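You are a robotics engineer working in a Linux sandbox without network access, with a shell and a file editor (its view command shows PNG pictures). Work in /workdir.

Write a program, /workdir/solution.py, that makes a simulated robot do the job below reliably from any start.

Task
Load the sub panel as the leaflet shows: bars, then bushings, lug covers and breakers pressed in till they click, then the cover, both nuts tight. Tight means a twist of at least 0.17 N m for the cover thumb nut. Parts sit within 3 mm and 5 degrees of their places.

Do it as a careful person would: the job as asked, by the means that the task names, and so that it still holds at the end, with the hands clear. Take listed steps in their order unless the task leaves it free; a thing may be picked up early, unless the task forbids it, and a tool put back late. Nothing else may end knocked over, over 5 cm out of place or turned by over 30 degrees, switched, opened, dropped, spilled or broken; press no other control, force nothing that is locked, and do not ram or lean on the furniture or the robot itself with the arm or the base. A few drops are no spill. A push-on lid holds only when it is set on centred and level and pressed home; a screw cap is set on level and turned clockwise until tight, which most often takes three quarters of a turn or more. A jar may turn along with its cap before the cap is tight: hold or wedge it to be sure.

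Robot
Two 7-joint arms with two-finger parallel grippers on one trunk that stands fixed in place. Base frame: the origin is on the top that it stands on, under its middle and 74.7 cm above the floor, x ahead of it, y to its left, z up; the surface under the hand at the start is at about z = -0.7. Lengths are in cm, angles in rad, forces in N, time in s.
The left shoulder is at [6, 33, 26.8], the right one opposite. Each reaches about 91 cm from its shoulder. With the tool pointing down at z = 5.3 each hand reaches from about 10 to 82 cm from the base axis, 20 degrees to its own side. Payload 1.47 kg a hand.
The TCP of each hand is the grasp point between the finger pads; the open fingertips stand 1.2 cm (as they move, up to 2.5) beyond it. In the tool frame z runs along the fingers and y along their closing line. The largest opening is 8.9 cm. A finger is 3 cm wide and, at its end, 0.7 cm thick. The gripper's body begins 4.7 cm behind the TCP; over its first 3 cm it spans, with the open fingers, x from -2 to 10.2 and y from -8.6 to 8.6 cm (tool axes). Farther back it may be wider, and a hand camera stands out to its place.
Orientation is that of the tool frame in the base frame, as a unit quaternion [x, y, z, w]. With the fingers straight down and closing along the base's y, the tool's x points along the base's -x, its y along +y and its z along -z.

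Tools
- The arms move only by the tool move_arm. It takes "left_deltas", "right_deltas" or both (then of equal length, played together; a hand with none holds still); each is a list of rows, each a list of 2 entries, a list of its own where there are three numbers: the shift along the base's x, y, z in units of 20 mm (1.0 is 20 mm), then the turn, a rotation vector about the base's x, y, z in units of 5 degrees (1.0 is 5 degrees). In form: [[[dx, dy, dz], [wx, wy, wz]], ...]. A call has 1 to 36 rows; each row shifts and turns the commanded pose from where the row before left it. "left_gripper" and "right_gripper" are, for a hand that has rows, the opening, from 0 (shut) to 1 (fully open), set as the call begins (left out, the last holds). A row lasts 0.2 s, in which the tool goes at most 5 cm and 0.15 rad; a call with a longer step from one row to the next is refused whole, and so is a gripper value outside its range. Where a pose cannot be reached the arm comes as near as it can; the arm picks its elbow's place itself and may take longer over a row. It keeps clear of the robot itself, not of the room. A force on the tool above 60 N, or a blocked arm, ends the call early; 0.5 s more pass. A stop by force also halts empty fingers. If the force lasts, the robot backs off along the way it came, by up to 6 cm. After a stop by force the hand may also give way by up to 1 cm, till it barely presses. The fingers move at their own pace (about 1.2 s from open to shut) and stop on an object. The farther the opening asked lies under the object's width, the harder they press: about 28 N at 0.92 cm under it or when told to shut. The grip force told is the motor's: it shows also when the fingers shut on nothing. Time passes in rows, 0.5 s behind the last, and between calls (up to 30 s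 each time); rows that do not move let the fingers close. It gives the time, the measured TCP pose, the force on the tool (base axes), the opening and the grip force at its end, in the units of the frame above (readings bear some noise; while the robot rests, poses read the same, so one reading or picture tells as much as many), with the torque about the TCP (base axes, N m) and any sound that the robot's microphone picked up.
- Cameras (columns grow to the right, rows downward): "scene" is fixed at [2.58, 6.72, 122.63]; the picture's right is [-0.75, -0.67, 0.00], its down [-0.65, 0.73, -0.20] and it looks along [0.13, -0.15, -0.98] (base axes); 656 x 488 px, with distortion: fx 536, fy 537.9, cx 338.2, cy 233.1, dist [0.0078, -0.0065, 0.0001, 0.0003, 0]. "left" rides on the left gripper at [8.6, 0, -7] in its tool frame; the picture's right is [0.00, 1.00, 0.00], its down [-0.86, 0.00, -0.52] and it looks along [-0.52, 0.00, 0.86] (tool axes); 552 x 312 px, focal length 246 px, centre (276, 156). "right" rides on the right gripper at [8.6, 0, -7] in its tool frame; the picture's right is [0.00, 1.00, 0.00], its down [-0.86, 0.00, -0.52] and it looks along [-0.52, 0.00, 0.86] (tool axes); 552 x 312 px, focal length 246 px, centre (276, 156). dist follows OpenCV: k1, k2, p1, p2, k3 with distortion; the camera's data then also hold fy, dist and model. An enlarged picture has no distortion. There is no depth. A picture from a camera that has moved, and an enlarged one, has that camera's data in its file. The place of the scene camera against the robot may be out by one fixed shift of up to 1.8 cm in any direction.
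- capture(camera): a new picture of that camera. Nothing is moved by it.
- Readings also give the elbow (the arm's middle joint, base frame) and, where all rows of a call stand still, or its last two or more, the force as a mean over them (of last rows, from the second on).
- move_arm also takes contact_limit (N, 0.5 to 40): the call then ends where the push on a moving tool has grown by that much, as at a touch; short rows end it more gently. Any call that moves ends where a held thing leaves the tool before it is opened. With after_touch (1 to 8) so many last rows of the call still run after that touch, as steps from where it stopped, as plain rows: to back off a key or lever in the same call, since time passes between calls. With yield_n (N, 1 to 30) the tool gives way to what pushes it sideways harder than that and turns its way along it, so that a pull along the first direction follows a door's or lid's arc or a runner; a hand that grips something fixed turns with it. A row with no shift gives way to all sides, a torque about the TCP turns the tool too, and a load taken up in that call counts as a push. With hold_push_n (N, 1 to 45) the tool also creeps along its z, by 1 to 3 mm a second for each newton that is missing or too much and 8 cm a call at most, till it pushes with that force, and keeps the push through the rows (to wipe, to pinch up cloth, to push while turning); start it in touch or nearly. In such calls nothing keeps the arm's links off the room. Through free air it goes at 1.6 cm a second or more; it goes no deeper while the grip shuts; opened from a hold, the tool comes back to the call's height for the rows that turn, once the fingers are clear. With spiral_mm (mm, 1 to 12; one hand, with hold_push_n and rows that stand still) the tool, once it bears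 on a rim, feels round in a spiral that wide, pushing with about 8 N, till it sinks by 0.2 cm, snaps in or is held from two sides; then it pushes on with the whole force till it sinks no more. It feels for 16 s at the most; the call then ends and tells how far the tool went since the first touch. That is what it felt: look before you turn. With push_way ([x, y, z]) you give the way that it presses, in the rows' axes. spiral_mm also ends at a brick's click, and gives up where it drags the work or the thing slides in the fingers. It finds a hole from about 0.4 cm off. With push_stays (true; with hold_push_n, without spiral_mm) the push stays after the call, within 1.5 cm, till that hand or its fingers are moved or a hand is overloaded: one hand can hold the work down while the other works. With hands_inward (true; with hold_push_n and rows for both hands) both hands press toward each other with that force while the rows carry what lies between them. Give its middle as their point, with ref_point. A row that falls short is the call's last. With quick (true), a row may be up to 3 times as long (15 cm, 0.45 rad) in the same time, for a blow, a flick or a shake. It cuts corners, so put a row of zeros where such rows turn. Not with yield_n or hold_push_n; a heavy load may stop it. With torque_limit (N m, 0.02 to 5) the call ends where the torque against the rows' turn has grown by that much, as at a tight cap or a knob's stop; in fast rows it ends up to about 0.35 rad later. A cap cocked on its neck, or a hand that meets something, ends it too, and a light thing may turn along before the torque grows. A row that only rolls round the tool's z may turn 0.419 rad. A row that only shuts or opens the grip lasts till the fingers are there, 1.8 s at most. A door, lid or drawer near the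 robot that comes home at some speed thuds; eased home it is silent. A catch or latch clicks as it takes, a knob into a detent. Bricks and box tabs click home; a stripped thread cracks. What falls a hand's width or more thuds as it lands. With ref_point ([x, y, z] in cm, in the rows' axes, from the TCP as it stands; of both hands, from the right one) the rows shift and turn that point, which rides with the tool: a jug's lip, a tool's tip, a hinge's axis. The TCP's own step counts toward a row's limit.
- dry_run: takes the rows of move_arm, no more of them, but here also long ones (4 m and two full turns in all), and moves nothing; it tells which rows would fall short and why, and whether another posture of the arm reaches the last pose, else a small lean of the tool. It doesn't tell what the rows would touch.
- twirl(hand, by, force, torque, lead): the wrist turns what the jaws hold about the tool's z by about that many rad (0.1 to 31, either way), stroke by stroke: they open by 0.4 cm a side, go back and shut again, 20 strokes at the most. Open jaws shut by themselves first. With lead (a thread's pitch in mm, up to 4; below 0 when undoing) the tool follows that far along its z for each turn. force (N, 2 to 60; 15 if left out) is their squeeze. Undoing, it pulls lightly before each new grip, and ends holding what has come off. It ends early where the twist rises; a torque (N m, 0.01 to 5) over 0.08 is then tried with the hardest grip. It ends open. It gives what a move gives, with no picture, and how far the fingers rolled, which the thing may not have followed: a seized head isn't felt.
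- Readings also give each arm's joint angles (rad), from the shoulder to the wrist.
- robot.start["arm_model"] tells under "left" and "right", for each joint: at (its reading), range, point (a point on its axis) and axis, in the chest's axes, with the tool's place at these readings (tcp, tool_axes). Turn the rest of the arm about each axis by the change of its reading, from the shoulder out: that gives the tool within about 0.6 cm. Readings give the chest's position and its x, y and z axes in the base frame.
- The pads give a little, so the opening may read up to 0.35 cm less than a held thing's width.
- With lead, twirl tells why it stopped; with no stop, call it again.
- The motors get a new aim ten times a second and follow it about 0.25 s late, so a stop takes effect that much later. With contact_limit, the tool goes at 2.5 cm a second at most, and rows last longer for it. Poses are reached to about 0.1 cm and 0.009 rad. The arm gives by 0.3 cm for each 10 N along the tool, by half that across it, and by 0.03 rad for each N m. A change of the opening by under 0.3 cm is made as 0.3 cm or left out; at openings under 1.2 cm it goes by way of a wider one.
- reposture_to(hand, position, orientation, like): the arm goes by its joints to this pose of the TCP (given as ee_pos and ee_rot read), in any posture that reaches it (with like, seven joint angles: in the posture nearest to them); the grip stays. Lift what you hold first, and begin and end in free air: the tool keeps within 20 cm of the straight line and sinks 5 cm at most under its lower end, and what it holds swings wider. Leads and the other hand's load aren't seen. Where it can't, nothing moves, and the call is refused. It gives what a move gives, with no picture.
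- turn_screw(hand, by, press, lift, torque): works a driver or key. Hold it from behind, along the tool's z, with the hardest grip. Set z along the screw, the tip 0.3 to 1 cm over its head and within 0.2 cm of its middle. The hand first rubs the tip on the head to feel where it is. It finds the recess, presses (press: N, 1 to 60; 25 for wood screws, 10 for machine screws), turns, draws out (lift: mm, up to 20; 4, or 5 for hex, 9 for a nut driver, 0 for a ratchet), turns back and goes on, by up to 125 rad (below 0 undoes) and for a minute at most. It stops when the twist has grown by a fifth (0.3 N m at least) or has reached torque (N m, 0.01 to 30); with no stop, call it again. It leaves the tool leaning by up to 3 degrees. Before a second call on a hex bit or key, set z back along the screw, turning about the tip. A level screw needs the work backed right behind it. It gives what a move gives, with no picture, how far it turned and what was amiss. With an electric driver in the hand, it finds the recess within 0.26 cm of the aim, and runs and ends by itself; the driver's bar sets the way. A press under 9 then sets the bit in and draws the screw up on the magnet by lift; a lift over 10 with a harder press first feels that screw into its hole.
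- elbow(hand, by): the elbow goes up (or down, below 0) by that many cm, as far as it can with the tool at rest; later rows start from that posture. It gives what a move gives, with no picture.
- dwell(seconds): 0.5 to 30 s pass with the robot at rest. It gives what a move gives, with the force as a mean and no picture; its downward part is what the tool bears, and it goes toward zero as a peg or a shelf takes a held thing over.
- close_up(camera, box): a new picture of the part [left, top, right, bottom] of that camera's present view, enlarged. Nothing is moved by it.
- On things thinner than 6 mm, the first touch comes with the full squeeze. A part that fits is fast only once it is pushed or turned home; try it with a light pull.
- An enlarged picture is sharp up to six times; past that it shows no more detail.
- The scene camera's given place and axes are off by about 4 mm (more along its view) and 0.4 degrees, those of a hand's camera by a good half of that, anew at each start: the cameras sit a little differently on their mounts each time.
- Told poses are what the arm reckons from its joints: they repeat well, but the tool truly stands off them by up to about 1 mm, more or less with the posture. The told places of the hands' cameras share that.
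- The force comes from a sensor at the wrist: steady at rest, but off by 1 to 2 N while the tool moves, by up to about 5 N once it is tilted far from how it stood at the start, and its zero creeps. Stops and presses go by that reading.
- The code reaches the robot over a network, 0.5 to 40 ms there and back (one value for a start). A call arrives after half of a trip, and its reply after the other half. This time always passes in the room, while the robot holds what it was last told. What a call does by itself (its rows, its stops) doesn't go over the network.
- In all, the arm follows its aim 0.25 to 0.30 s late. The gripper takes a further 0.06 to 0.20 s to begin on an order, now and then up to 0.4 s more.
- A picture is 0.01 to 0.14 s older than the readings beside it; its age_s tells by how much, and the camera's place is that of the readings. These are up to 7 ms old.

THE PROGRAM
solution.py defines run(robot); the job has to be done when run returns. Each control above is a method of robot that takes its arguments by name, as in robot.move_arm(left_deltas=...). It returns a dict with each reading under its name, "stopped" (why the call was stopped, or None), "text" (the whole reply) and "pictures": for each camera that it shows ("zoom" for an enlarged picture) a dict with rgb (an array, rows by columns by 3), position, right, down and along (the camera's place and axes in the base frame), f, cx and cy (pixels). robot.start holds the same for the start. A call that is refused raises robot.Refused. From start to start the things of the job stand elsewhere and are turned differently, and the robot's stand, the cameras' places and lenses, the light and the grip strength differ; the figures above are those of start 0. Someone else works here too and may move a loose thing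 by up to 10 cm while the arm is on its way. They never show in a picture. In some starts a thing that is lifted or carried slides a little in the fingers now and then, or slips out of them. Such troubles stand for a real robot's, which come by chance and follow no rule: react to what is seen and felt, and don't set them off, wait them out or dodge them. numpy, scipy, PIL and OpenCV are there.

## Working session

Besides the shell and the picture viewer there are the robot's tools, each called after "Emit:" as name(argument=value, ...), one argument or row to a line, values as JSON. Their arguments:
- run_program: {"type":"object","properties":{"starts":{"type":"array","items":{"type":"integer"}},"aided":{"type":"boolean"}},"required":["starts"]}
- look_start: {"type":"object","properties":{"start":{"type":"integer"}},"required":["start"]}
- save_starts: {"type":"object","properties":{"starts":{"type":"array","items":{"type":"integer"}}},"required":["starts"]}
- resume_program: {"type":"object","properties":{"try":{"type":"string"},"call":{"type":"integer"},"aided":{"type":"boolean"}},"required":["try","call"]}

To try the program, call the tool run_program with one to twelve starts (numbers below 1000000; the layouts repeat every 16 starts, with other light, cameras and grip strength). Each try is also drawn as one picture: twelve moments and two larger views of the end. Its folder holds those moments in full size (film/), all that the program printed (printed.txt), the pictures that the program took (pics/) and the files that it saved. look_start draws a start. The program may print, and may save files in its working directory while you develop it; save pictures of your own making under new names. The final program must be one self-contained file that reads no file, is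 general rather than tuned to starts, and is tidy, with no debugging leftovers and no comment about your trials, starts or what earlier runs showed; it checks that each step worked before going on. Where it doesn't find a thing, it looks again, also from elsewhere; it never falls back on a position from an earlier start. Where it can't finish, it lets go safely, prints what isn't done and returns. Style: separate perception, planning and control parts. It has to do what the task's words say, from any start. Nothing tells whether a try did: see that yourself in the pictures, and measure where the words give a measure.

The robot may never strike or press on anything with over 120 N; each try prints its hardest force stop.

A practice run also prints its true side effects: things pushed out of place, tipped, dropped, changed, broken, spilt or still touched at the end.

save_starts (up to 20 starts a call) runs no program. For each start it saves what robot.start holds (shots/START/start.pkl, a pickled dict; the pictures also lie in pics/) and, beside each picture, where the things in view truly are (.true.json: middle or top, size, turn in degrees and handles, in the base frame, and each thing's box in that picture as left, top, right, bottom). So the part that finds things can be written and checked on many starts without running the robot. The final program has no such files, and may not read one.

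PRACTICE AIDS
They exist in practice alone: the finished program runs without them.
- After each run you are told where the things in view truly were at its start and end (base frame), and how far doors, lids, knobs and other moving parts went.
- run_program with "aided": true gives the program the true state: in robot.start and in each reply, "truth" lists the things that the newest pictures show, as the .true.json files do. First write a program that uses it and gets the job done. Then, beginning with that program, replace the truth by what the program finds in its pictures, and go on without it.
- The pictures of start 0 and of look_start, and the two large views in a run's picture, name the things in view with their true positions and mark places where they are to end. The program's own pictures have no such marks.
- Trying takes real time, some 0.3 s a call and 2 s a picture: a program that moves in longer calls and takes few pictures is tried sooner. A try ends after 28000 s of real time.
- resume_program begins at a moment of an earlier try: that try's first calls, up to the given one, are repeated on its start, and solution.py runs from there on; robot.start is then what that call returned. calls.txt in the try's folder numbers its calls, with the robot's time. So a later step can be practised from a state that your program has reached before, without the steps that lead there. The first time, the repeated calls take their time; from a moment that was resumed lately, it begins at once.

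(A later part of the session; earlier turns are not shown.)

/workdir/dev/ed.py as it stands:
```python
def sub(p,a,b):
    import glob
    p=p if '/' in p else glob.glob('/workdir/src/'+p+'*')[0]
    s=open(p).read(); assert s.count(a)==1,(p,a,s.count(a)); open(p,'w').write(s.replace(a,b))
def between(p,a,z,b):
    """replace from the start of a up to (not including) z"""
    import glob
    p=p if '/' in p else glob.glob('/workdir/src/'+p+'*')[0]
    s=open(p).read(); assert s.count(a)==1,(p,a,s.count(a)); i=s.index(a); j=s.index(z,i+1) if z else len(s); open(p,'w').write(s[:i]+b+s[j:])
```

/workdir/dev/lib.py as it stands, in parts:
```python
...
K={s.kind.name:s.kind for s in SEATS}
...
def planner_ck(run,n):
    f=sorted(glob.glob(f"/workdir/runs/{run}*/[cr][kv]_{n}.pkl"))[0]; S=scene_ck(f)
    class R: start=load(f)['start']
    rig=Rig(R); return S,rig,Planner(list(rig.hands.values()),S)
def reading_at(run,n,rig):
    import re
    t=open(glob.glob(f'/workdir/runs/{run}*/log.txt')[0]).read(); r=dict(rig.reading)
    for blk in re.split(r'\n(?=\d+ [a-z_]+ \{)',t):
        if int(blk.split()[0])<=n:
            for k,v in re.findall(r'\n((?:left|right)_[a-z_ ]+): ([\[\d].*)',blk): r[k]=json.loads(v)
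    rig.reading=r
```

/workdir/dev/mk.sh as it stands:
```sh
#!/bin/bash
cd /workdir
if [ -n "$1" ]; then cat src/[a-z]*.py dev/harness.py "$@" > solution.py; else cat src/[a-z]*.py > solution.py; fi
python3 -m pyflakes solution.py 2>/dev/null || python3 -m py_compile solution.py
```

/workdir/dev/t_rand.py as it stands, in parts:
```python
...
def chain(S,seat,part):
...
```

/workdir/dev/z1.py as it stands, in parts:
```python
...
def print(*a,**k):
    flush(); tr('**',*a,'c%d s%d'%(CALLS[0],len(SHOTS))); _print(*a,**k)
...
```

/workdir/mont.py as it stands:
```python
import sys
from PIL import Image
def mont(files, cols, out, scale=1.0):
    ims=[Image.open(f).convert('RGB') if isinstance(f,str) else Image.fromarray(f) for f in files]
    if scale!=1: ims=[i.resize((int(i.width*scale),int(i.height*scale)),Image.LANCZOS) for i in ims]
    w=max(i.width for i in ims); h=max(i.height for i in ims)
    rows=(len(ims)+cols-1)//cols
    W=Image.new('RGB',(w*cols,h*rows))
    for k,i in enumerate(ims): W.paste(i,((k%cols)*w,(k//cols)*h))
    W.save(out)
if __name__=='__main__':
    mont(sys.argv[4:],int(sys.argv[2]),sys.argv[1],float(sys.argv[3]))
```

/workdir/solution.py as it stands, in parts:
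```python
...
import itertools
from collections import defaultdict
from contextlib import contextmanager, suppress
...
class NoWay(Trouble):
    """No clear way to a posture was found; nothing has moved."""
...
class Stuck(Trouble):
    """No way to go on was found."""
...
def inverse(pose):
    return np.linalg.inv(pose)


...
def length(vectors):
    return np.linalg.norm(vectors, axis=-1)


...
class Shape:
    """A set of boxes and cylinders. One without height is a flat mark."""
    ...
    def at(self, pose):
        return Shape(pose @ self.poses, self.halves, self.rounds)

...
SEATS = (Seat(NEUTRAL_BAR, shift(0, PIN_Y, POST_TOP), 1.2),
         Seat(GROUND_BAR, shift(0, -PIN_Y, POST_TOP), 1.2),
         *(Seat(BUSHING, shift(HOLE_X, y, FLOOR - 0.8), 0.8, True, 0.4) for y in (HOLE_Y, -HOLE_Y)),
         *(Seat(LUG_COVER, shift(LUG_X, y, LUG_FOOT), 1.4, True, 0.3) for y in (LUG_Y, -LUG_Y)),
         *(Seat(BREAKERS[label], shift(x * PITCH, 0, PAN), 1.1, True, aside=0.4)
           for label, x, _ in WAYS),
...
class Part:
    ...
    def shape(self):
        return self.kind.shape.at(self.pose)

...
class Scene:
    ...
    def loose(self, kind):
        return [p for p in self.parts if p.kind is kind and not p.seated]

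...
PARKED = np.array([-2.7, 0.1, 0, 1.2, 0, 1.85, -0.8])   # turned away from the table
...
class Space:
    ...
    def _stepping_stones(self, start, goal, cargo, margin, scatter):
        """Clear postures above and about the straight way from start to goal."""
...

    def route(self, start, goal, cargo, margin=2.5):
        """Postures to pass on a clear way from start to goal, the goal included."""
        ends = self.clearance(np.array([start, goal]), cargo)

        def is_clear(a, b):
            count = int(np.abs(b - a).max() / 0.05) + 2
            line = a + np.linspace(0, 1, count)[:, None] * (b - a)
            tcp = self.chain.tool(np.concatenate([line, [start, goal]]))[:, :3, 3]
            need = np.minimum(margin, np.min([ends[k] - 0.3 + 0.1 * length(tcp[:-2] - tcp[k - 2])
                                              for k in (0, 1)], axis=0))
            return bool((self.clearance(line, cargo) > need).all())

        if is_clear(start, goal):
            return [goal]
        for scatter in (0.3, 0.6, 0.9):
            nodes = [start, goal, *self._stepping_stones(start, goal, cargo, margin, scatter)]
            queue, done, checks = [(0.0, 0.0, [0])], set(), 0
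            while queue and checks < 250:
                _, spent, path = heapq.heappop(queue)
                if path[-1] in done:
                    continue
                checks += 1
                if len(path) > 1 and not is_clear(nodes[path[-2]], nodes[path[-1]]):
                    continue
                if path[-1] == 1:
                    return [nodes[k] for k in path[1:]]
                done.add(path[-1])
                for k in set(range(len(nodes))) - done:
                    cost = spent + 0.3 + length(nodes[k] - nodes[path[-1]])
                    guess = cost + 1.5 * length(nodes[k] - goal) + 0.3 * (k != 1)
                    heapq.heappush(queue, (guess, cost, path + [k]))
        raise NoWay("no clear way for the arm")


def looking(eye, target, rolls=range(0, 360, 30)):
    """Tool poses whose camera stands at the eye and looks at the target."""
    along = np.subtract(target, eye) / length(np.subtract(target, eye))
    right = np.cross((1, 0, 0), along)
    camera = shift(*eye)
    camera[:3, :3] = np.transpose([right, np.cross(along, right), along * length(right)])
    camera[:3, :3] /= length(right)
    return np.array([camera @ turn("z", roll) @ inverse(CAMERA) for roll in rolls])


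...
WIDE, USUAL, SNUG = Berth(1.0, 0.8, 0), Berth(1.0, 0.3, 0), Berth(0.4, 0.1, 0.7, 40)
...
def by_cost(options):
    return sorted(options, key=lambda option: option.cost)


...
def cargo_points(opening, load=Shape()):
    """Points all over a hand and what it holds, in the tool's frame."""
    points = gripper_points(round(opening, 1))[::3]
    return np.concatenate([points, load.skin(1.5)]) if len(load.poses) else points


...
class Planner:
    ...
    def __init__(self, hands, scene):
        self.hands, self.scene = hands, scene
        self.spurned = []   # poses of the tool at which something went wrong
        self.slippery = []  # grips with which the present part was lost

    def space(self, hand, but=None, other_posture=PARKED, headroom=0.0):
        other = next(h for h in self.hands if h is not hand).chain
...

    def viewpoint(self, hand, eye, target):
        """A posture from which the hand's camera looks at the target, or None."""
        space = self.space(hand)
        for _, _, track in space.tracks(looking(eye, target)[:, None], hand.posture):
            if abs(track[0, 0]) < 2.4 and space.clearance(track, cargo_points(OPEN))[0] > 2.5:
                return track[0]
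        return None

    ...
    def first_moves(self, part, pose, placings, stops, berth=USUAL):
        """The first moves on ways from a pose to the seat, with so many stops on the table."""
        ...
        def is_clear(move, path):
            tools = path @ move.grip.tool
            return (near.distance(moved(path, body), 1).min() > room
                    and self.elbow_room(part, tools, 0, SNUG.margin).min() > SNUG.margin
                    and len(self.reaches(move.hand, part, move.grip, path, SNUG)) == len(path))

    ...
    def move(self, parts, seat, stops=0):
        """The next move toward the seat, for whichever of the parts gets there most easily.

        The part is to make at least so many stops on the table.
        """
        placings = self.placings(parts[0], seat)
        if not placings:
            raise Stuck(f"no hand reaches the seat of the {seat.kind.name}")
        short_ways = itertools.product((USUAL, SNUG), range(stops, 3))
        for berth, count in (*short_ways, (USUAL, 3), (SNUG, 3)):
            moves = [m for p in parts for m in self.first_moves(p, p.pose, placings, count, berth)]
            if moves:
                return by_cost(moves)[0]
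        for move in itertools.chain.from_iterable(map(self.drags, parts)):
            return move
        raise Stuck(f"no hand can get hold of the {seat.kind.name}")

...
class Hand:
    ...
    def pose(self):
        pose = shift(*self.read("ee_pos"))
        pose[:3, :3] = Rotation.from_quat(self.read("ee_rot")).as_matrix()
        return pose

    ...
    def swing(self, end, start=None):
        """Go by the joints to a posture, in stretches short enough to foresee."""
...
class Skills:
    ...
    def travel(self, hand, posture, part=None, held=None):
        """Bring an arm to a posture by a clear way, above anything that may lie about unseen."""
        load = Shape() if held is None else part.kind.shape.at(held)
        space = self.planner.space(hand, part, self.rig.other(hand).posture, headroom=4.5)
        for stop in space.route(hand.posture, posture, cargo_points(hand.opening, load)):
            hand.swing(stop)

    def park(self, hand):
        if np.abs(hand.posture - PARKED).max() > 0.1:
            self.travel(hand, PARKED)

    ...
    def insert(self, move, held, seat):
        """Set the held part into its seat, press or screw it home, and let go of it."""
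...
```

```bash
cd /workdir && grep -n -B2 -A2 'no clear way' runs/053_start33/trace.txt runs/054_start50/trace.txt | cut -c1-170 | grep -v seen; python3 - <<'E'
import sys; sys.path.insert(0,'dev')
from ed import *
sub('d_','''    def route(self, start, goal, cargo, margin=2.5):
        """Postures to pass on a clear way from start to goal, the goal included."""''','''    def route(self, start, goal, cargo, beaten_track, margin=2.5):
        """Postures to pass on a clear way from start to goal, the goal included.

        If no new way is found, the postures of the beaten track are tried.
        """''')
sub('d_','''        for scatter in (0.3, 0.6, 0.9):
            nodes = [start, goal, *self._stepping_stones(start, goal, cargo, margin, scatter)]
            queue, done, checks = [(0.0, 0.0, [0])], set(), 0
''','''        new = (self._stepping_stones(start, goal, cargo, margin, s) for s in (0.3, 0.6, 0.9))
        for stones in itertools.chain(new, [beaten_track]):
            stops = short_path([start, goal, *stones], is_clear)
            if stops:
                return stops
        raise NoWay("no clear way for the arm")


def short_path(nodes, is_clear):
    """The postures on a short way from the first node to the second, or None if none is found."""
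    queue, done, checks = [(0.0, 0.0, [0])], set(), 0
''')
between('d_','            while queue and checks < 250:','\n\ndef looking','''    while queue and checks < 250:
        _, spent, path = heapq.heappop(queue)
        if path[-1] in done:
            continue
        checks += 1
        if len(path) > 1 and not is_clear(nodes[path[-2]], nodes[path[-1]]):
            continue
        if path[-1] == 1:
            return [nodes[k] for k in path[1:]]
        done.add(path[-1])
        for k in set(range(len(nodes))) - done:
            cost = spent + 0.3 + length(nodes[k] - nodes[path[-1]])
            guess = cost + 1.5 * length(nodes[k] - nodes[1]) + 0.3 * (k != 1)
            heapq.heappush(queue, (guess, cost, path + [k]))
    return None
''')
sub('e_','''        self.slippery = []  # grips with which the present part was lost
''','''        self.slippery = []  # grips with which the present part was lost
        self.beaten_tracks = {hand: deque(maxlen=12) for hand in hands}
''')
sub('e_','''    def viewpoint(self''','''    def route(self, hand, start, goal, opening, part=None, held=None, other_posture=PARKED):
        """The stops on a clear way for an arm, above anything that may lie about unseen."""
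        load = Shape() if part is None else part.kind.shape.at(held)
        space = self.space(hand, part, other_posture, headroom=4.5)
        stops = space.route(start, goal, cargo_points(opening, load), self.beaten_tracks[hand])
        self.beaten_tracks[hand].extend([start, *stops[:-1]])
        return stops

    def is_passable(self, move):
        """Whether the arm has a way to the part, and on from there with it."""
        hand, grip, take = move.hand, move.grip, move.take
        try:
            self.route(hand, hand.posture, take.posture, take.opening)
            if grip.width:
                self.route(hand, take.posture, move.leave.posture, grip.width, move.part,
                           inverse(grip.tool))
        except NoWay:
            self.spurned.append(take.pose @ grip.tool)
            return False
        return True

    def viewpoint(self''')
between('e_','        short_ways = itertools','        raise Stuck(f"no hand can get hold','''        plans = (*itertools.product((USUAL, SNUG), range(stops, 3)), (USUAL, 3), (SNUG, 3))
        lifts = (by_cost(move for part in parts
                         for move in self.first_moves(part, part.pose, placings, count, berth))
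                 for berth, count in plans)
        for moves in itertools.chain(lifts, map(self.drags, parts)):
            for move in filter(self.is_passable, moves[:12]):
                return move
''')
between('g_','        """Bring an arm to a posture by a clear way','\n    def park','''        """Bring an arm, and the part that it may hold, to a posture by a clear way."""
        other = self.rig.other(hand).posture
        stops = self.planner.route(hand, hand.posture, posture, hand.opening, part, held, other)
        for stop in stops:
            hand.swing(stop)
''')
sub('a_','from collections import defaultdict','from collections import defaultdict, deque')
E
grep -n 'self.travel(\|\.route(' src/*.py | cut -c1-150; dev/mk.sh; awk 'length>100' solution.py; cat > dev/t_way.py <<'E'
from lib import *
for run,n in (('063_start113',1057),('060_start97',466)):
    S,rig,P=planner_ck(run,n); reading_at(run,n,rig); k=K['20 A breaker']; seat=[s for s in SEATS if s.kind is k][0]
    t=time.time(); m=P.move(S.loose(k),seat); print(run,m.hand.name,m.cost,m.leave.pose[:3,3],len(P.spurned),time.time()-t)
E
python3 dev/t_way.py
```

```text
runs/053_start33/trace.txt-42-lug cover left to [48 4]up1 from [12.0 16.0 0.8] up0.0 w2.1 tilt60 cost34 c520 t850
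runs/053_start33/trace.txt:43:** Trying again: no clear way for the arm. c526 s160
runs/053_start33/trace.txt-44-lug cover right to [12 16]up1 from [12.0 16.0 0.8] up0.0 w2.1 tilt37 cost35 c526 t878
--
runs/053_start33/trace.txt-57-  shows True [-0.04 -0.02 0.00] 0.78 s181 [('[0.1 -0.0 0.1]', 0)]
runs/053_start33/trace.txt-58-20 A breaker left to [12 14]up1 from [1.2 -16.0 1.0] up-0.0 w7.6 tilt45 cost18 c669 t1105
runs/053_start33/trace.txt:59:** Trying again: no clear way for the arm. c674 s182
runs/053_start33/trace.txt-60-20 A breaker right to [12 14]up1 from [1.2 -16.0 1.0] up-0.0 w7.6 tilt45 cost18 c674 t1130
--
runs/054_start50/trace.txt-6-  shows True [0.00 0.01 0.00] 0.76 s78 [('[0.1 0.0 0.2]', 0)]
runs/054_start50/trace.txt-7-bushing right SEAT from [6.5 21.9 0.6] up1.0 w2.9 tilt10 cost14 c174 t256
runs/054_start50/trace.txt:8:** Trying again: no clear way for the arm. c176 s79
runs/054_start50/trace.txt-9-bushing right SEAT from [6.5 21.9 0.6] up1.0 w2.9 tilt10 cost15 c176 t269
src/e_grasp.py:236:        stops = space.route(start, goal, cargo_points(opening, load), self.beaten_tracks[hand])
src/e_grasp.py:244:            self.route(hand, hand.posture, take.posture, take.opening)
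src/e_grasp.py:246:                self.route(hand, take.posture, move.leave.posture, grip.width, move.part,
src/g_skills.py:17:        stops = self.planner.route(hand, hand.posture, posture, hand.opening, part, held, other)
src/g_skills.py:23:            self.travel(hand, PARKED)
src/g_skills.py:28:        self.travel(hand, posture)
src/g_skills.py:125:        self.travel(hand, reach.posture, part, held)
src/g_skills.py:139:        self.travel(giver, move.leave.posture, part, held)
src/g_skills.py:142:        self.travel(taker, move.then.take.posture)
src/g_skills.py:175:        self.travel(hand, move.leave.posture, part, held)
063_start113 right 18.457666024141066 [12.    14.    -0.199] 1 40.57452130317688
060_start97 left 18.309988353758154 [64.    26.    -0.196] 1 42.4922034740448
```

```bash
cd /workdir && for s in 103 107 109 110 112 113; do echo == $s; grep -v -e '^  inhand' -e '^    ' -e '^  seen' -e '^  search' -e '^  review' -e 'sup-\?0.[0-4].* \[\]$' runs/063_start$s/trace.txt | cut -c1-130 | sed -n '/DROP/,/STUCK/p' | sed '/STUCK/q'; done; grep -h -B2 check_seat runs/063*/trace.txt | grep spot | sed 's/.*sup//' | awk '{print $2,$3,$1}' | sort | awk '{k=$1; a[k]=a[k]" "$NF} END{for(k in a) print k,a[k]}'
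```

```text
== 103
** DROP at [2.5 7.5] z23
** Looking again: dropped. c228 s98
  spot [30 8 7] [5] c356 s142+4 t609 [30.6 11.2 4.7] tilt44 sup0.46 [('e bushing', 90)]
  spot [31 11 5] [2] c368 s146+4 t638 [30.4 10.9 4.9] tilt90 sup0.64 [('e bushing', 90)]
  spot [30 8 7] [5] c467 s182+4 t875 [30.7 11.2 4.6] tilt26 sup0.45 [('e bushing', 90)]
  spot [31 11 5] [2] c481 s186+4 t907 [30.4 10.9 4.9] tilt90 sup0.66 [('e bushing', 90)]
  spot [30 8 7] [5] c574 s222+4 t1144 [30.7 11.2 4.7] tilt27 sup0.46 [('e bushing', 90)]
  spot [31 11 5] [2] c588 s226+4 t1176 [30.5 10.9 4.9] tilt90 sup0.73 [('e bushing', 90)]
** STUCK no hand can get hold of the bushing c588 s230
== 107
** DROP at [2.5 -4.5] z14
** Looking again: dropped. c262 s98
  spot [28 -17 7] [5] c365 s129+4 t593 [37.0 -14.0 4.6] tilt106 sup0.56 []
  spot [29 -7 7] [5] c418 s145+4 t711 [28.0 -10.7 5.5] tilt90 sup0.77 [('e bushing', 90)]
  spot [28 -11 6] [2] c431 s149+4 t733 [28.0 -10.7 5.6] tilt90 sup0.68 [('e bushing', 90)]
bushing left to [50 12]up1 from [28.0 -10.7 5.6] up-0.0 w2.9 tilt45 cost33 c431 t740
bushing left SEAT from [50.0 12.0 0.8] up1.0 w2.9 tilt0 cost15 c465 t785
  shows True [0.04 0.02 -0.00] 0.78 s163 [('[-0.0 -0.0 0.1]', 0)]
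** Looking again: denied. c529 s164
  spot [31 -30 2] [2] c546 s164+4 t888 [30.7 -29.8 1.8] tilt0 sup0.49 [('e bushing', 0)]
  check_seat False
  spot [28 -27 7] [5] c585 s184+4 t964 [30.5 -29.9 2.4] tilt0 sup0.66 [('e bushing', 0)]
  spot [30 -30 2] [2] c595 s188+4 t995 [30.4 -29.9 2.1] tilt0 sup0.55 [('e bushing', 0)]
bushing left SEAT from [30.4 -29.9 2.1] up1.0 w2.9 tilt0 cost24 c595 t1003
** Looking again: the bushing could not be lifted. c617 s193
  spot [28 -27 7] [5] c662 s209+4 t1095 [30.5 -29.9 2.3] tilt0 sup0.70 [('e bushing', 0)]
  spot [30 -30 2] [2] c677 s213+4 t1126 [30.5 -29.9 2.0] tilt0 sup0.49 [('e bushing', 0)]
  spot [35 -20 2] [2] c708 s221+4 t1199 [35.4 -20.7 3.2] tilt85 sup0.52 []
  spot [28 -27 7] [5] c839 s267+4 t1477 [30.6 -29.9 2.0] tilt0 sup0.49 [('e bushing', 0)]
  spot [31 -30 2] [2] c860 s271+4 t1513 [30.6 -29.9 2.1] tilt0 sup0.55 [('e bushing', 0)]
  spot [28 -27 7] [5] c899 s291+4 t1625 [30.5 -29.9 2.2] tilt0 sup0.69 [('e bushing', 0)]
  spot [30 -30 2] [2] c914 s295+4 t1644 [30.5 -29.8 2.1] tilt0 sup0.52 [('e bushing', 0)]
** STUCK no hand can get hold of the bushing c914 s299
== 109
** DROP at [12.2 8.1] z15
** Looking again: dropped. c383 s144
  spot [29 -34 6] [5] c458 s168+4 t709 [25.8 -36.2 1.7] tilt9 sup0.42 [('e bushing', 97)]
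  spot [26 -36 2] [2] c475 s172+4 t742 [25.6 -36.3 2.2] tilt90 sup0.60 [('e bushing', 97)]
  spot [29 -34 6] [5] c533 s196+4 t874 [25.5 -36.3 1.9] tilt45 sup0.48 [('e bushing', 97)]
  spot [25 -36 2] [2] c552 s200+4 t920 [25.6 -36.3 2.2] tilt95 sup0.62 [('e bushing', 97)]
  spot [26 -36 2] [2] c628 s228+4 t1084 [25.6 -36.3 2.2] tilt96 sup0.65 [('e bushing', 97)]
** STUCK no hand can get hold of the bushing c628 s232
== 110
** DROP at [11.6 3.9] z15
** Looking again: dropped. c244 s98
  spot [28 3 6] [5] c294 s118+4 t485 [24.7 0.6 2.3] tilt64 sup0.49 [('e bushing', 59)]
  spot [25 1 2] [2] c308 s122+4 t515 [24.8 0.7 2.3] tilt59 sup0.57 [('e bushing', 59)]
  spot [28 3 6] [5] c358 s146+4 t675 [24.7 0.7 2.4] tilt62 sup0.51 [('e bushing', 59)]
  spot [25 1 2] [2] c372 s150+4 t707 [24.8 0.7 2.3] tilt59 sup0.58 [('e bushing', 59)]
  spot [28 3 6] [5] c422 s174+4 t862 [24.7 0.6 2.3] tilt63 sup0.53 [('e bushing', 59)]
  spot [25 1 2] [2] c436 s178+4 t893 [24.8 0.7 2.3] tilt59 sup0.57 [('e bushing', 59)]
** STUCK no hand can get hold of the bushing c436 s182
== 112
** DROP at [-10.6 -3.3] z16
** Looking again: dropped. c330 s144
  spot [33 -11 5] [2] c504 s200+4 t834 [32.9 -8.3 4.9] tilt90 sup0.50 []
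  spot [33 -8 5] [2] c516 s204+4 t857 [33.0 -5.7 5.0] tilt93 sup0.50 []
  spot [35 6 3] [2] c555 s216+4 t986 [34.4 6.0 2.8] tilt87 sup0.48 [('e bushing', 90)]
bushing right to [44 -28]up1 from [11.0 2.0 0.4] up1.0 w2.9 tilt30 cost34 c658 t1144
** Looking again: the part slipped out of the fingers. c679 s280
  spot [11 2 0] [2] c709 s292+4 t1225 [11.0 2.1 0.4] tilt0 sup0.51 [('e bushing', 0)]
bushing right to [44 -28]up1 from [11.0 2.1 0.4] up1.0 w2.9 tilt23 cost41 c709 t1243
bushing right SEAT from [44.0 -28.0 0.5] up1.0 w2.9 tilt0 cost21 c732 t1283
  shows True [-0.00 -0.04 -0.00] 0.67 s306 [('[-0.0 -0.0 0.1]', 0)]
** Looking again: denied. c767 s307
  spot [32 -15 2] [2] c778 s307+4 t1345 [31.5 -15.5 1.7] tilt0 sup0.49 [('e bushing', 0)]
  check_seat False
  spot [28 -13 6] [5] c836 s339+4 t1465 [31.5 -15.5 1.7] tilt0 sup0.49 [('e bushing', 0)]
  spot [32 -15 2] [2] c847 s343+4 t1490 [31.5 -15.5 1.6] tilt0 sup0.49 [('e bushing', 0)]
  spot [29 7 6] [5] c871 s355+4 t1572 [34.6 5.7 3.5] tilt131 sup0.39 [('e bushing', 90)]
  spot [35 6 3] [2] c880 s359+4 t1589 [34.5 6.0 2.9] tilt88 sup0.58 [('e bushing', 90)]
  spot [38 3 1] [2] c923 s379+4 t1676 [34.4 6.0 2.9] tilt89 sup0.71 [('e bushing', 90)]
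  spot [38 3 1] [2] c961 s399+4 t1778 [34.5 6.0 2.8] tilt89 sup0.69 [('e bushing', 90)]
** STUCK no hand can get hold of the bushing c961 s403
== 113
** DROP at [11.6 4.3] z12
** Looking again: dropped. c258 s98
  spot [28 -18 7] [5] c351 s125+4 t573 [30.7 -20.8 2.6] tilt40 sup0.74 [('e bushing', 39)]
  spot [31 -21 3] [2] c371 s129+4 t604 [30.8 -20.8 2.7] tilt39 sup0.72 [('e bushing', 39)]
  spot [39 -3 2] [2] c422 s153+4 t751 [37.3 -5.8 0.9] tilt84 sup0.59 []
  spot [28 -18 7] [5] c467 s164+4 t834 [30.8 -20.8 2.6] tilt40 sup0.76 [('e bushing', 39)]
  spot [31 -21 3] [2] c487 s168+4 t863 [30.8 -20.8 2.7] tilt39 sup0.74 [('e bushing', 39)]
  spot [28 -18 7] [5] c567 s199+4 t1091 [30.8 -20.8 2.6] tilt40 sup0.73 [('e bushing', 39)]
  spot [31 -21 3] [2] c587 s203+4 t1127 [30.8 -20.7 2.6] tilt39 sup0.69 [('e bushing', 39)]
** STUCK no hand can get hold of the bushing c587 s207
[('e  0.63 0.69 0.71 0.71 0.71 0.74 0.74 0.77 0.78 0.80 0.81 0.81 0.84 0.87 0.91 0.91 0.49 0.49
[]  0.62
[('round  0.78 0.81 0.84 0.85 0.85 0.90
[('utral  0.75 0.76 0.77 0.78 0.80 0.89
[('nel  0.91 0.91 0.92 0.94 0.97 0.99
[('thumb  0.79 0.80 0.85 0.86 0.91
[('lug  0.78 0.83 0.85 0.85 0.87
```

```bash
cd /workdir && ls && ls src dev data | head -100 && wc -l src/* && cat dev/mk.sh
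```

```text
__pycache__
data
dev
mont.py
pics
runs
shots
solution.py
src
start0
data:
G.pkl
cal.pkl
chk
chk.pkl
ck16_11.pkl
ck16_12.pkl
ck16_2.pkl
ck16_3.pkl
ck16_5.pkl
ck16_8.pkl
ck16_bars.pkl
ck16_nut.pkl
ck16_survey.pkl
col.pkl
droppose0.pkl
droppose1.pkl
droppose10.pkl
droppose11.pkl
droppose12.pkl
droppose13.pkl
droppose14.pkl
droppose15.pkl
droppose16.pkl
droppose17.pkl
droppose18.pkl
droppose19.pkl
droppose2.pkl
droppose20.pkl
droppose21.pkl
droppose22.pkl
droppose23.pkl
droppose24.pkl
droppose25.pkl
droppose26.pkl
droppose28.pkl
droppose3.pkl
droppose31.pkl
droppose32.pkl
droppose33.pkl
droppose34.pkl
droppose35.pkl
droppose36.pkl
droppose37.pkl
droppose4.pkl
droppose5.pkl
droppose6.pkl
droppose7.pkl
droppose8.pkl
droppose9.pkl
g_skills_old.py
h_job_old.py
paint_a.pkl
paint_b.pkl
probe.pkl
rand_a.txt
rand_b.txt
scene16.pkl
scene17.pkl
scene18.pkl
scene19.pkl
scene20.pkl
scene21.pkl
scene22.pkl
scene23.pkl
scene24.pkl
scene25.pkl
scene26.pkl
scene27.pkl
scene28.pkl
scene29.pkl
scene30.pkl
scene31.pkl
solution_w13_safe.py
src_w10
src_w11
src_w12
src_w13a
src_w13b
src_w6
src_w9
survey16.pkl
survey17.pkl
survey18.pkl
survey19.pkl
survey20.pkl
survey21.pkl
survey22.pkl
survey23.pkl
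survey24.pkl
survey25.pkl
survey26.pkl
survey27.pkl
survey28.pkl
survey29.pkl
survey30.pkl
survey31.pkl
tplan_w10.txt
ways.pkl

   272 src/a_geometry.py
   271 src/b_models.py
   307 src/c1_vision.py
   276 src/c2_table.py
   160 src/c3_strays.py
   143 src/c9_scene.py
   267 src/d_motion.py
   520 src/e_grasp.py
   252 src/f_control.py
   272 src/g_skills.py
   250 src/h_job.py
  2990 total
#!/bin/bash
cd /workdir
if [ -n "$1" ]; then cat src/[a-z]*.py dev/harness.py "$@" > solution.py; else cat src/[a-z]*.py > solution.py; fi
python3 -m pyflakes solution.py 2>/dev/null || python3 -m py_compile solution.py
```

```bash
cd /workdir && cat src/h_job.py
```

```text
# =============================================================================
# The job
# =============================================================================

# Places over its own half of the table from which each hand overlooks it.
LOOKOUTS = ((16, 62), (48, 60), (52, 30), (20, 16))
SIDES = ((-1, 0), (0, 1), (1, 0), (0, -1))
WORK_AREA = box((-8, 72), 85, 500)
TRIES = 14


@contextmanager
def second_chance():
    """Report a trouble and go on, unless there is no way on."""
    try:
        yield
    except Stuck:
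        raise
    except Trouble as trouble:
        print(f"Trying again: {trouble}.")


class Job:
    """Surveys the table and fits the parts one by one, looking for any that goes astray."""

    def __init__(self, robot):
        self.rig = Rig(robot)
        self.hands = list(self.rig.hands.values())
        self.scene = Scene()
        self.planner = Planner(self.hands, self.scene)
        self.skills = Skills(self.rig, self.planner, self.scene)

    def overlook(self, height=47):
        """Views of the whole table."""
        views = []
        for hand in self.hands[::-1]:
            side = hand.chain.side
            views += self.skills.look_around(
                hand, [((x, y * side, height), (0.7 * x + 9.6, 0.9 * y * side, 0))
                       for x, y in (*LOOKOUTS, (34 - 14 * side, 0))])
            hand.lens.learn_colours(views)
        return views

    def locate_panel(self):
        """Find the panel and true the cameras on it; give all the views taken."""
        scene = self.scene
        for height in (47, 42, 51):
            try:
                views = self.overlook(height)
                panel = find_panel(TableMap(views, scene.table, box((-8, 60), 60, 500), 0.5))
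                eyes = moved(panel, np.array([(-18, 0, 0), (0, 10, 0), (18, 0, 0), (0, -10, 0)]))
                eyes, target = eyes + (height - 9) * UP, panel[:3, 3] + 4 * UP
                stations = [self.skills.look_around(hand, [(eye, target)])
                            for hand in self.hands for eye in eyes]
                scene.panel = calibrate(panel, [station for station in stations if station])
                scene.table = scene.panel[2, 3]
                return sum(stations, views)
            except Trouble as trouble:
                print(f"Looking again: {trouble}.")
        raise Stuck("the panel was not found")

    def survey(self):
        """Find all that is on the table; till then, keep high above it."""
        scene = self.scene
        scene.strays = box((-10, 90), 120, (-5, 11)) + box((49, 90), 120, (0, 28))
        views = self.locate_panel()
        chart = TableMap(views, scene.table, box((-12, 90), 110, 500), 0.5)
        scene.top = chart.table_top()
        scene.fixtures, scene.strays = find_leaflet(chart, scene.footprints()), Shape()
        scene.review(views, WORK_AREA)
        for patch in scene.strays.poses[:8]:
            if scene.missing():
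                self.search(patch[:3, 3])

    def views_of(self, subject, height, aside):
        """Enlarged views of a box from all four sides, as far as the hands get there."""
        frame, views = subject.poses[0], []
        for x, y in SIDES:
            eyes = frame[:3, 3] + height * UP + np.outer((aside, aside / 3), frame[:3, :2] @ (x, y))
            hands = sorted(self.hands, key=lambda hand: -length(hand.posture - PARKED))
            tries = (self.skills.look_around(hand, [(eye, frame[:3, 3])], subject)
                     for eye in eyes for hand in hands)
            views += next(filter(None, tries), [])
        return views

    def search(self, place):
        """Look from several sides at what lies on the table round a place."""
        target, views = np.append(place[:2], self.scene.table), []
        stations = [(target + (12 * x, 12 * y, 32), target + (4 * y, 4 * x, 0)) for x, y in SIDES]
        stretch = {hand: length((target - hand.chain.shoulder)[:2]) for hand in self.hands}
        for hand in sorted(self.hands, key=lambda hand: abs(stretch[hand] - 35)):
            if len(views) < 12:
                views += self.skills.look_around(hand, stations)
        if views:
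            self.scene.review(views, cylinder(*place[:2], 46, (-500, 500)))

    def table_clues(self, kind, known, place, reach):
        """Spots where a part of the kind has newly shown, then those of the nearest strays."""
        for part in set(self.scene.loose(kind)) - known:
            self.scene.parts.remove(part)
            yield part.middle
        spots = [frame[:3, 3] + UP for frame, half, _ in self.scene.strays.solids()
                 if length(half[:2]) < kind.radius + 4 and length(frame[:2, 3] - place[:2]) < reach]
        yield from sorted(spots, key=lambda spot: length(spot - place))[:5]

    def clues(self, kind, place):
        """Spots at which a part may be that was last seen at a place, from ever farther afield."""
        scene, known = self.scene, set(self.scene.parts)
        self.search(place)
        yield from self.table_clues(kind, known, place, 20)
        regions = [box(12, 12, (0, RIM + 2)).at(shift(*place[:2], scene.table))]
        if kind is not COVER:
            regions = sorted(scene.trays(), key=lambda tray: tray.distance(place, 100)) + regions
        for region in regions:
            if region.distance(place, 100) < 25:
                views = self.views_of(region.grown(kind.radius / 2), 22 + kind.radius, 7)
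                part, support = scene.spot(kind, region, views)
                if support > 0.3:
                    yield part.middle
        scene.review(self.overlook(RANDOM.uniform(42, 51)), WORK_AREA)
        yield from self.table_clues(kind, known, place, np.inf)

    def look_closely(self, kind, spot):
        """The part of a kind at a spot, or None. What shows off to one side gets a second look."""
        for _ in range(2):
            subject = box(kind.radius + 1, kind.radius + 1, 1).at(shift(*spot))
            aside = 7 if self.scene.is_over_panel(spot) else 13
            views = self.views_of(subject, max(20, 2 * kind.radius), aside)
            part, support = self.scene.spot(kind, box(2.5, 2.5, 2.5).at(shift(*spot)), views)
            if support < 0.5:
                break
            if support > 0.65 or length(part.middle - spot) < 2:
                return part
            spot = part.middle
        return None

    def recover(self, kind, place):
        """Look for a missing part, and note how it lies."""
        finds = (self.look_closely(kind, spot) for spot in self.clues(kind, place))
        part = next(filter(None, finds), None)
        if part:
            self.scene.parts.append(part)

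    def find(self, kind):
        """The loose parts of a kind that may be taken next. If none is known, look all over.

        One that has fallen into the panel comes first, as it would be in the way of the others.
        """
        scene = self.scene
        for height in (42, 51):
            if not scene.loose(kind):
                scene.review(self.overlook(height), WORK_AREA)
            if not scene.loose(kind):
                self.recover(kind, scene.panel[:3, 3])
        parts = scene.loose(kind)
        if not parts:
            raise Stuck(f"the {kind.name} was not found")
        return [part for part in parts if scene.is_over_panel(part.middle)] or parts

    def next_move(self, seat):
        """Plan a move toward the seat. If none is found, look again, and at last trust to touch."""
        scene = self.scene
        for trusting in (False, True):
            parts = self.find(seat.kind)
            with suppress(Stuck):
                return self.planner.move(parts, seat)
            self.planner.spurned.clear()
            for part in parts:
                scene.parts.remove(part)
                self.recover(part.kind, part.middle)
                if trusting:
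                    apart = length(scene.strays.poses[:, :3, 3] - part.middle)
                    scene.strays = scene.strays[apart > 15]
        return self.planner.move(self.find(seat.kind), seat)

    def check_seat(self, part):
        """Look from all sides at a part that was felt to go home, but did not show there."""
        seen = self.look_closely(part.kind, part.middle)
        part.seated = seen is not None and length(seen.middle - part.middle) < 0.4
        if part.seated:
            self.scene.parts.append(part)

    def attempt(self, move, seat):
        """Make a move; if the part was dragged or got lost, look where it has got to."""
        part = move.part
        try:
            self.skills.perform(move, seat)
            if move.grip.width:
                return
            place = part.middle
        except Lost as trouble:
            print(f"Looking again: {trouble}.")
            self.planner.slippery.append(move.grip)
            hand = max(self.hands, key=lambda hand: length(hand.posture - PARKED))
            place = (hand.pose @ inverse(move.grip.tool))[:3, 3]
        self.scene.parts.remove(part)
        if part.seated:
            self.check_seat(part)
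        if not part.seated:
            self.recover(part.kind, place)

    def free_nuts(self):
        """Bring the nuts into the open that the cover would hem in."""
        seat = next(seat for seat in SEATS if seat.kind is NUT)
        with suppress(Stuck):
            for _ in range(TRIES):
                parts = [part for part in self.scene.loose(NUT) if self.planner.hemmed_in(part)]
                if not parts:
                    return
                with second_chance():
                    self.attempt(self.planner.move(parts, seat, stops=1), seat)

    def install(self, seat):
        """Bring a part to its seat, by way of other places on the table where it has to."""
        if seat.kind is COVER:
            self.free_nuts()
        self.planner.slippery.clear()
        for _ in range(TRIES):
            with second_chance():
                move = self.next_move(seat)
                self.attempt(move, seat)
                if move.part.seated:
                    return
        raise Stuck(f"the {seat.kind.name} could not be seated")

    def stand_back(self):
        """Leave both hands empty and clear of the work."""
        for hand in self.hands:
            try:
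                if hand.holding:
                    hand.feel(raised(hand.pose, self.scene.table - hand.height), 4.0, 0.3)
                    hand.set_opening(hand.opening + 0.6)
                    hand.glide(backed_off(hand.pose, RISE))
                self.skills.park(hand)
            except Trouble as trouble:
                print(f"The {hand.name} arm stays where it is: {trouble}.")


def run(robot):
    """Do the steps of the leaflet in their order; whatever happens, end with the hands clear."""
    job, to_do = Job(robot), list(SEATS)
    try:
        job.survey()
        while to_do:
            job.install(to_do[0])
            to_do.pop(0)
        print("The panel is loaded and both nuts are tight.")
    except Exception as trouble:
        print(f"Stopped: {trouble}. Not fitted: {', '.join(s.kind.name for s in to_do)}.")
    job.stand_back()
```

```bash
cd /workdir && cat src/g_skills.py
```

```text
# =============================================================================
# Control: skills
# =============================================================================

class Skills:
    """Carries out what the planner chose, and checks it by sight and touch.

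    Throughout, held is the pose of the gripped part in the tool's frame.
    """

    def __init__(self, rig, planner, scene):
        self.rig, self.planner, self.scene = rig, planner, scene

    def travel(self, hand, posture, part=None, held=None):
        """Bring an arm, and the part that it may hold, to a posture by a clear way."""
        other = self.rig.other(hand).posture
        stops = self.planner.route(hand, hand.posture, posture, hand.opening, part, held, other)
        for stop in stops:
            hand.swing(stop)

    def park(self, hand):
        if np.abs(hand.posture - PARKED).max() > 0.1:
            self.travel(hand, PARKED)

    def go(self, hand, posture):
        """Bring an empty hand to a posture, with the other arm out of its way."""
        self.park(self.rig.other(hand))
        self.travel(hand, posture)

    def look_from(self, hand, posture, subject=None):
        """One enlarged view of a subject, or else views of all that shows from a posture."""
        self.go(hand, posture)
        if hand.opening < OPEN - 0.1:
            hand.set_opening(OPEN)
        return hand.tiles() if subject is None else [hand.focus(subject, 0.5)]

    def look_around(self, hand, stations, subject=None):
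        """Views from each (eye, target) station that the hand's camera can be brought to."""
        views = []
        for eye, target in stations:
            posture = self.planner.viewpoint(hand, eye, target)
            if posture is not None:
                with suppress(NoWay):
                    views += self.look_from(hand, posture, subject)
        return views

    def glance(self, hand, part, margin):
        """A list with an enlarged view of the part; an empty one if known things hide it."""
        hidden = self.scene.around(part).hides((hand.pose @ CAMERA)[:3, 3], part.shape.skin(0.5))
        return [hand.focus(part.shape, margin)] if hidden.mean() < 0.6 else []

    def approach(self, move, short=0.0):
        """Bring the fingers down to the part, or to a height short of it, watching it."""
        hand, part, kind = move.hand, move.part, move.part.kind
        part.pose, blockers = move.take.pose, self.scene.around(part)
        views = self.glance(hand, part, 2.0)
        for view in views:
            self.scene.correct(part, *recognise(kind, part.pose, view, blockers))
        if part.kind is not kind or mismatch(move.take.pose, part.pose) > 1.2:
            raise Trouble(f"the {kind.name} lies otherwise than was thought")
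        for start, end in ((RISE, RISE / 2), (RISE / 2, short)):
            tool = part.pose @ move.grip.tool
            hand.glide(backed_off(tool, start))
            hand.feel(backed_off(tool, end), pace=0.4)
            if mismatch(hand.pose, backed_off(tool, end)) > 0.45:
                self.planner.spurned.append(tool)
                raise Lost(f"the fingers did not get to the {kind.name}")
            views += self.glance(hand, part, 1.0)
            part.pose = pinpoint(kind, part.pose, views, blockers)
            if views and is_gone(kind, part.pose, views[-1], blockers):
                raise Lost(f"the {kind.name} has been moved")
        hand.align(backed_off(part.pose @ move.grip.tool, short))

    def hover(self, move):
        """Bring the empty hand over the part, ready to come down on it."""
        move.hand.set_opening(move.take.opening if move.grip.width else 0)
        try:
            self.go(move.hand, move.take.posture)
        except NoWay:
            self.planner.spurned.append(move.take.pose @ move.grip.tool)
            raise

    def pick(self, move):
        """Grip and lift the part; give how it is held."""
        hand, grip, part = move.hand, move.grip, move.part
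        self.hover(move)
        try:
            self.approach(move)
            if grip.settle:
                hand.feel(raised(hand.pose, -grip.settle), 4.0)
            taken = hand.grasp(grip.width)
            views = self.glance(hand, part, 1.0)
            seen = pinpoint(part.kind, part.pose, views, self.scene.around(part))
            held = inverse(hand.pose) @ seen
            if not (taken and self.lift(move)):
                self.planner.spurned.append(part.pose @ grip.tool)
                raise Lost(f"the {part.kind.name} could not be lifted")
        except Trouble:
            self.let_go(hand, move.take)
            raise
        self.withdraw(hand, move.take)
        return twist(gap(SAME, held @ grip.tool) * (1, 0, 1, 0, 1, 0)) @ inverse(grip.tool)

    def lift(self, move):
        """Draw the gripped part out from under the panel if need be; tell whether it came up."""
        hand, way = move.hand, self.planner.way_out(move.part, move.grip)
        if way.any():
            hand.feel(shift(*way) @ hand.pose, 12.0, 0.3)
            move.take.pose = shift(*way) @ move.take.pose
        return hand.feel(backed_off(hand.pose, 2.0), 16.0, 0.3) > -1.0

    def withdraw(self, hand, reach):
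        """Back the hand off to the height from which it came down."""
        height = hand.chain.tool(reach.posture[None])[0, 2, 3] - hand.height
        if height > 0.5:
            hand.glide(backed_off(hand.pose, height))

    def let_go(self, hand, reach):
        hand.set_opening(max(reach.opening, hand.opening + 0.4 * hand.holding))
        self.withdraw(hand, reach)

    def set_down(self, move, held, reach):
        """Lower the part till it stands on the table, and let go of it."""
        hand, part, tool = move.hand, move.part, reach.pose @ inverse(held)
        self.travel(hand, reach.posture, part, held)
        hand.glide(backed_off(tool, RISE))
        short = hand.feel(backed_off(tool, 1.5), 5.0, 0.4) + 1.5
        if short < 1.8:
            short = hand.feel(backed_off(tool, -0.5), 4.0) - 0.5
        if short > 1.2 and reach is not move.take:
            self.scene.strays += box(2, 2, (0, 2.5)).at(shift(*tool[:2, 3], self.scene.table))
            raise Trouble(f"the {part.kind.name} met something above the table")
        part.pose = reach.pose if reach is move.take else self.scene.settled(part.kind, reach.pose)
        self.let_go(hand, reach)

    def hand_over(self, move, held):
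        """Pass the part to the other hand in the air; whichever hand ends up empty is parked."""
        giver, taker, part, grip = move.hand, move.then.hand, move.part, move.then.grip
        self.travel(giver, move.leave.posture, part, held)
        part.pose = giver.pose @ held
        taker.set_opening(move.then.take.opening)
        self.travel(taker, move.then.take.posture)
        taker.feel(part.pose @ grip.tool @ shift(z=-2.0), 6.0, 0.4)
        taker.feel(part.pose @ grip.tool, 3.0)
        taken = taker.grasp(grip.width)
        empty = giver if taken else taker
        empty.set_opening((move.take if taken else move.then.take).opening)
        empty.glide(empty.pose @ shift(z=-RISE), 1.0)
        self.park(empty)
        if not taken:
            raise Trouble(f"the other hand did not get hold of the {part.kind.name}")

    def measure(self, hand, part, held, goal):
        """How the part is held and where its seat is, seen from one posture."""
        scene, shape, pose = self.scene, part.kind.shape, hand.pose @ held
        view = hand.focus(shape.at(pose), 1.0)
        blockers = scene.things(part).near(pose[:3, 3], 20)
        pose, support = find_in_hand(part.kind, pose, view, blockers)
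        if not hand.holding:
            raise Lost(f"the {part.kind.name} is no longer in the fingers")
        if support < part.kind.clarity:
            raise Trouble(f"the {part.kind.name} does not show in the fingers as it should")
        view = hand.focus(shape.at(goal), 5.0)
        panel, support = fit(scene.loaded_panel(), scene.panel, [view], (0.2, 0.2, 0.2, 0, 0, 0),
                             shape.at(pose).grown(0.15), 0.3, 0.25)
        if support > 0.3:
            goal = panel @ inverse(scene.panel) @ goal
        return inverse(hand.pose) @ pose, goal

    def present(self, move, held, seat):
        """Bring the part just over its seat, and measure there."""
        hand, part, seen = move.hand, move.part, held
        place = raised(move.leave.pose, -seat.proud)
        beside = shift(*self.scene.panel[:3, 0] * seat.aside) @ place
        self.travel(hand, move.leave.posture, part, held)
        hand.glide(raised(beside, RISE) @ inverse(held))
        for height in (2.3, 1.0) if part.kind is COVER else (1.0,):
            if hand.feel(raised(beside, seat.lead + height) @ inverse(seen), 6.0, 0.4) > 0.5:
                raise Trouble(f"the {part.kind.name} met something above its seat")
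            seen, goal = self.measure(hand, part, seen, place)
        slip = np.abs(gap(held @ move.grip.tool, seen @ move.grip.tool))
        if slip[0] > 0.5 or slip[4] > 0.12:
            raise Trouble(f"the {part.kind.name} has moved in the fingers")
        return seen, goal

    def insert(self, move, held, seat):
        """Set the held part into its seat, press or screw it home, and let go of it."""
        hand, part, clicks = move.hand, move.part, self.rig.clicks
        seen, goal = self.present(move, held, seat)
        tool = goal @ inverse(seen)
        idle = hand.find_way_in(raised(tool, seat.thread), seat.lead - seat.thread)
        home = (not seat.clicks or self.rig.clicks > clicks
                or hand.press((goal @ move.grip.tool)[2, 3] - 0.3, idle, 15 if seat.proud else 49))
        hand.relax(idle)
        if not home and not seat.proud:
            raise Trouble(f"the {part.kind.name} does not click in")
        part.pose = goal
        if seat.thread:
            home = hand.screw_down(goal @ move.grip.tool, seat.thread, move.grip.width,
                                   move.leave.stroke)
        self.let_go(hand, move.leave)
        if not home and seat.proud:
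            hand, home = self.press_home(part)
        part.seated = home
        self.inspect(hand, part)
        if not home:
            raise Trouble(f"the {part.kind.name} is not home")

    def press_home(self, part):
        """Press on a part in its seat; give the hand that did, and whether the part clicked."""
        clicks, moves = self.rig.clicks, self.planner.touches(part, PRESSING)
        if not moves:
            raise Trouble(f"no hand can press on the {part.kind.name}")
        hand, tool = moves[0].hand, part.pose @ moves[0].grip.tool
        self.hover(moves[0])
        try:
            hand.glide(backed_off(tool, RISE - 1))
            hand.feel(backed_off(tool, 1.0), pace=0.4)
            idle = hand.force
            if hand.feel(backed_off(tool, -0.4), 4.0) > 1.2:
                raise Lost(f"the fingertips met something above the {part.kind.name}")
            home = self.rig.clicks > clicks or hand.press(hand.height - 0.8, idle)
            hand.relax(idle)
        finally:
            self.withdraw(hand, moves[0].take)
        return hand, home

    def drag(self, move):
        """Set the shut fingertips flat on the part, and draw it along the table."""
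        hand, part = move.hand, move.part
        step = gap(move.take.pose @ move.grip.tool, move.leave.pose @ move.grip.tool)
        self.hover(move)
        try:
            self.approach(move, 0.7)
            idle = hand.force
            if hand.feel(raised(hand.pose, -1.4), 3.0, 0.06) < 0.15:
                raise Lost(f"the fingertips did not touch the {part.kind.name}")
            for _ in range(4):
                hand.bear(4.0, idle)
                hand.play([step / 20] * 5, contact_limit=12.0)
            part.pose = move.leave.pose
        finally:
            self.withdraw(hand, move.take)

    def inspect(self, hand, part):
        """Make sure by sight that the part has stayed in its seat."""
        view = hand.focus(part.shape, 1.5)
        if not shows_at(part.kind, part.pose, view, self.scene.around(part)):
            raise Lost(f"the {part.kind.name} does not show in its seat")

    def perform(self, move, seat):
        """Make one move; if it fails with the part still in the fingers, put the part back."""
        if not move.grip.width:
            return self.drag(move)
        held = self.pick(move)
        try:
            if move.then:
                self.hand_over(move, held)
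                move, held = replace(move.then, take=move.then.leave), inverse(move.then.grip.tool)
            if move.seats:
                self.insert(move, held, seat)
            else:
                self.set_down(move, held, move.leave)
        except Trouble:
            if move.hand.holding:
                self.planner.spurned.append(move.leave.pose @ move.grip.tool)
            self.withdraw(move.hand, move.leave)
            if move.hand.holding:
                self.set_down(move, held, move.take)
            raise
```

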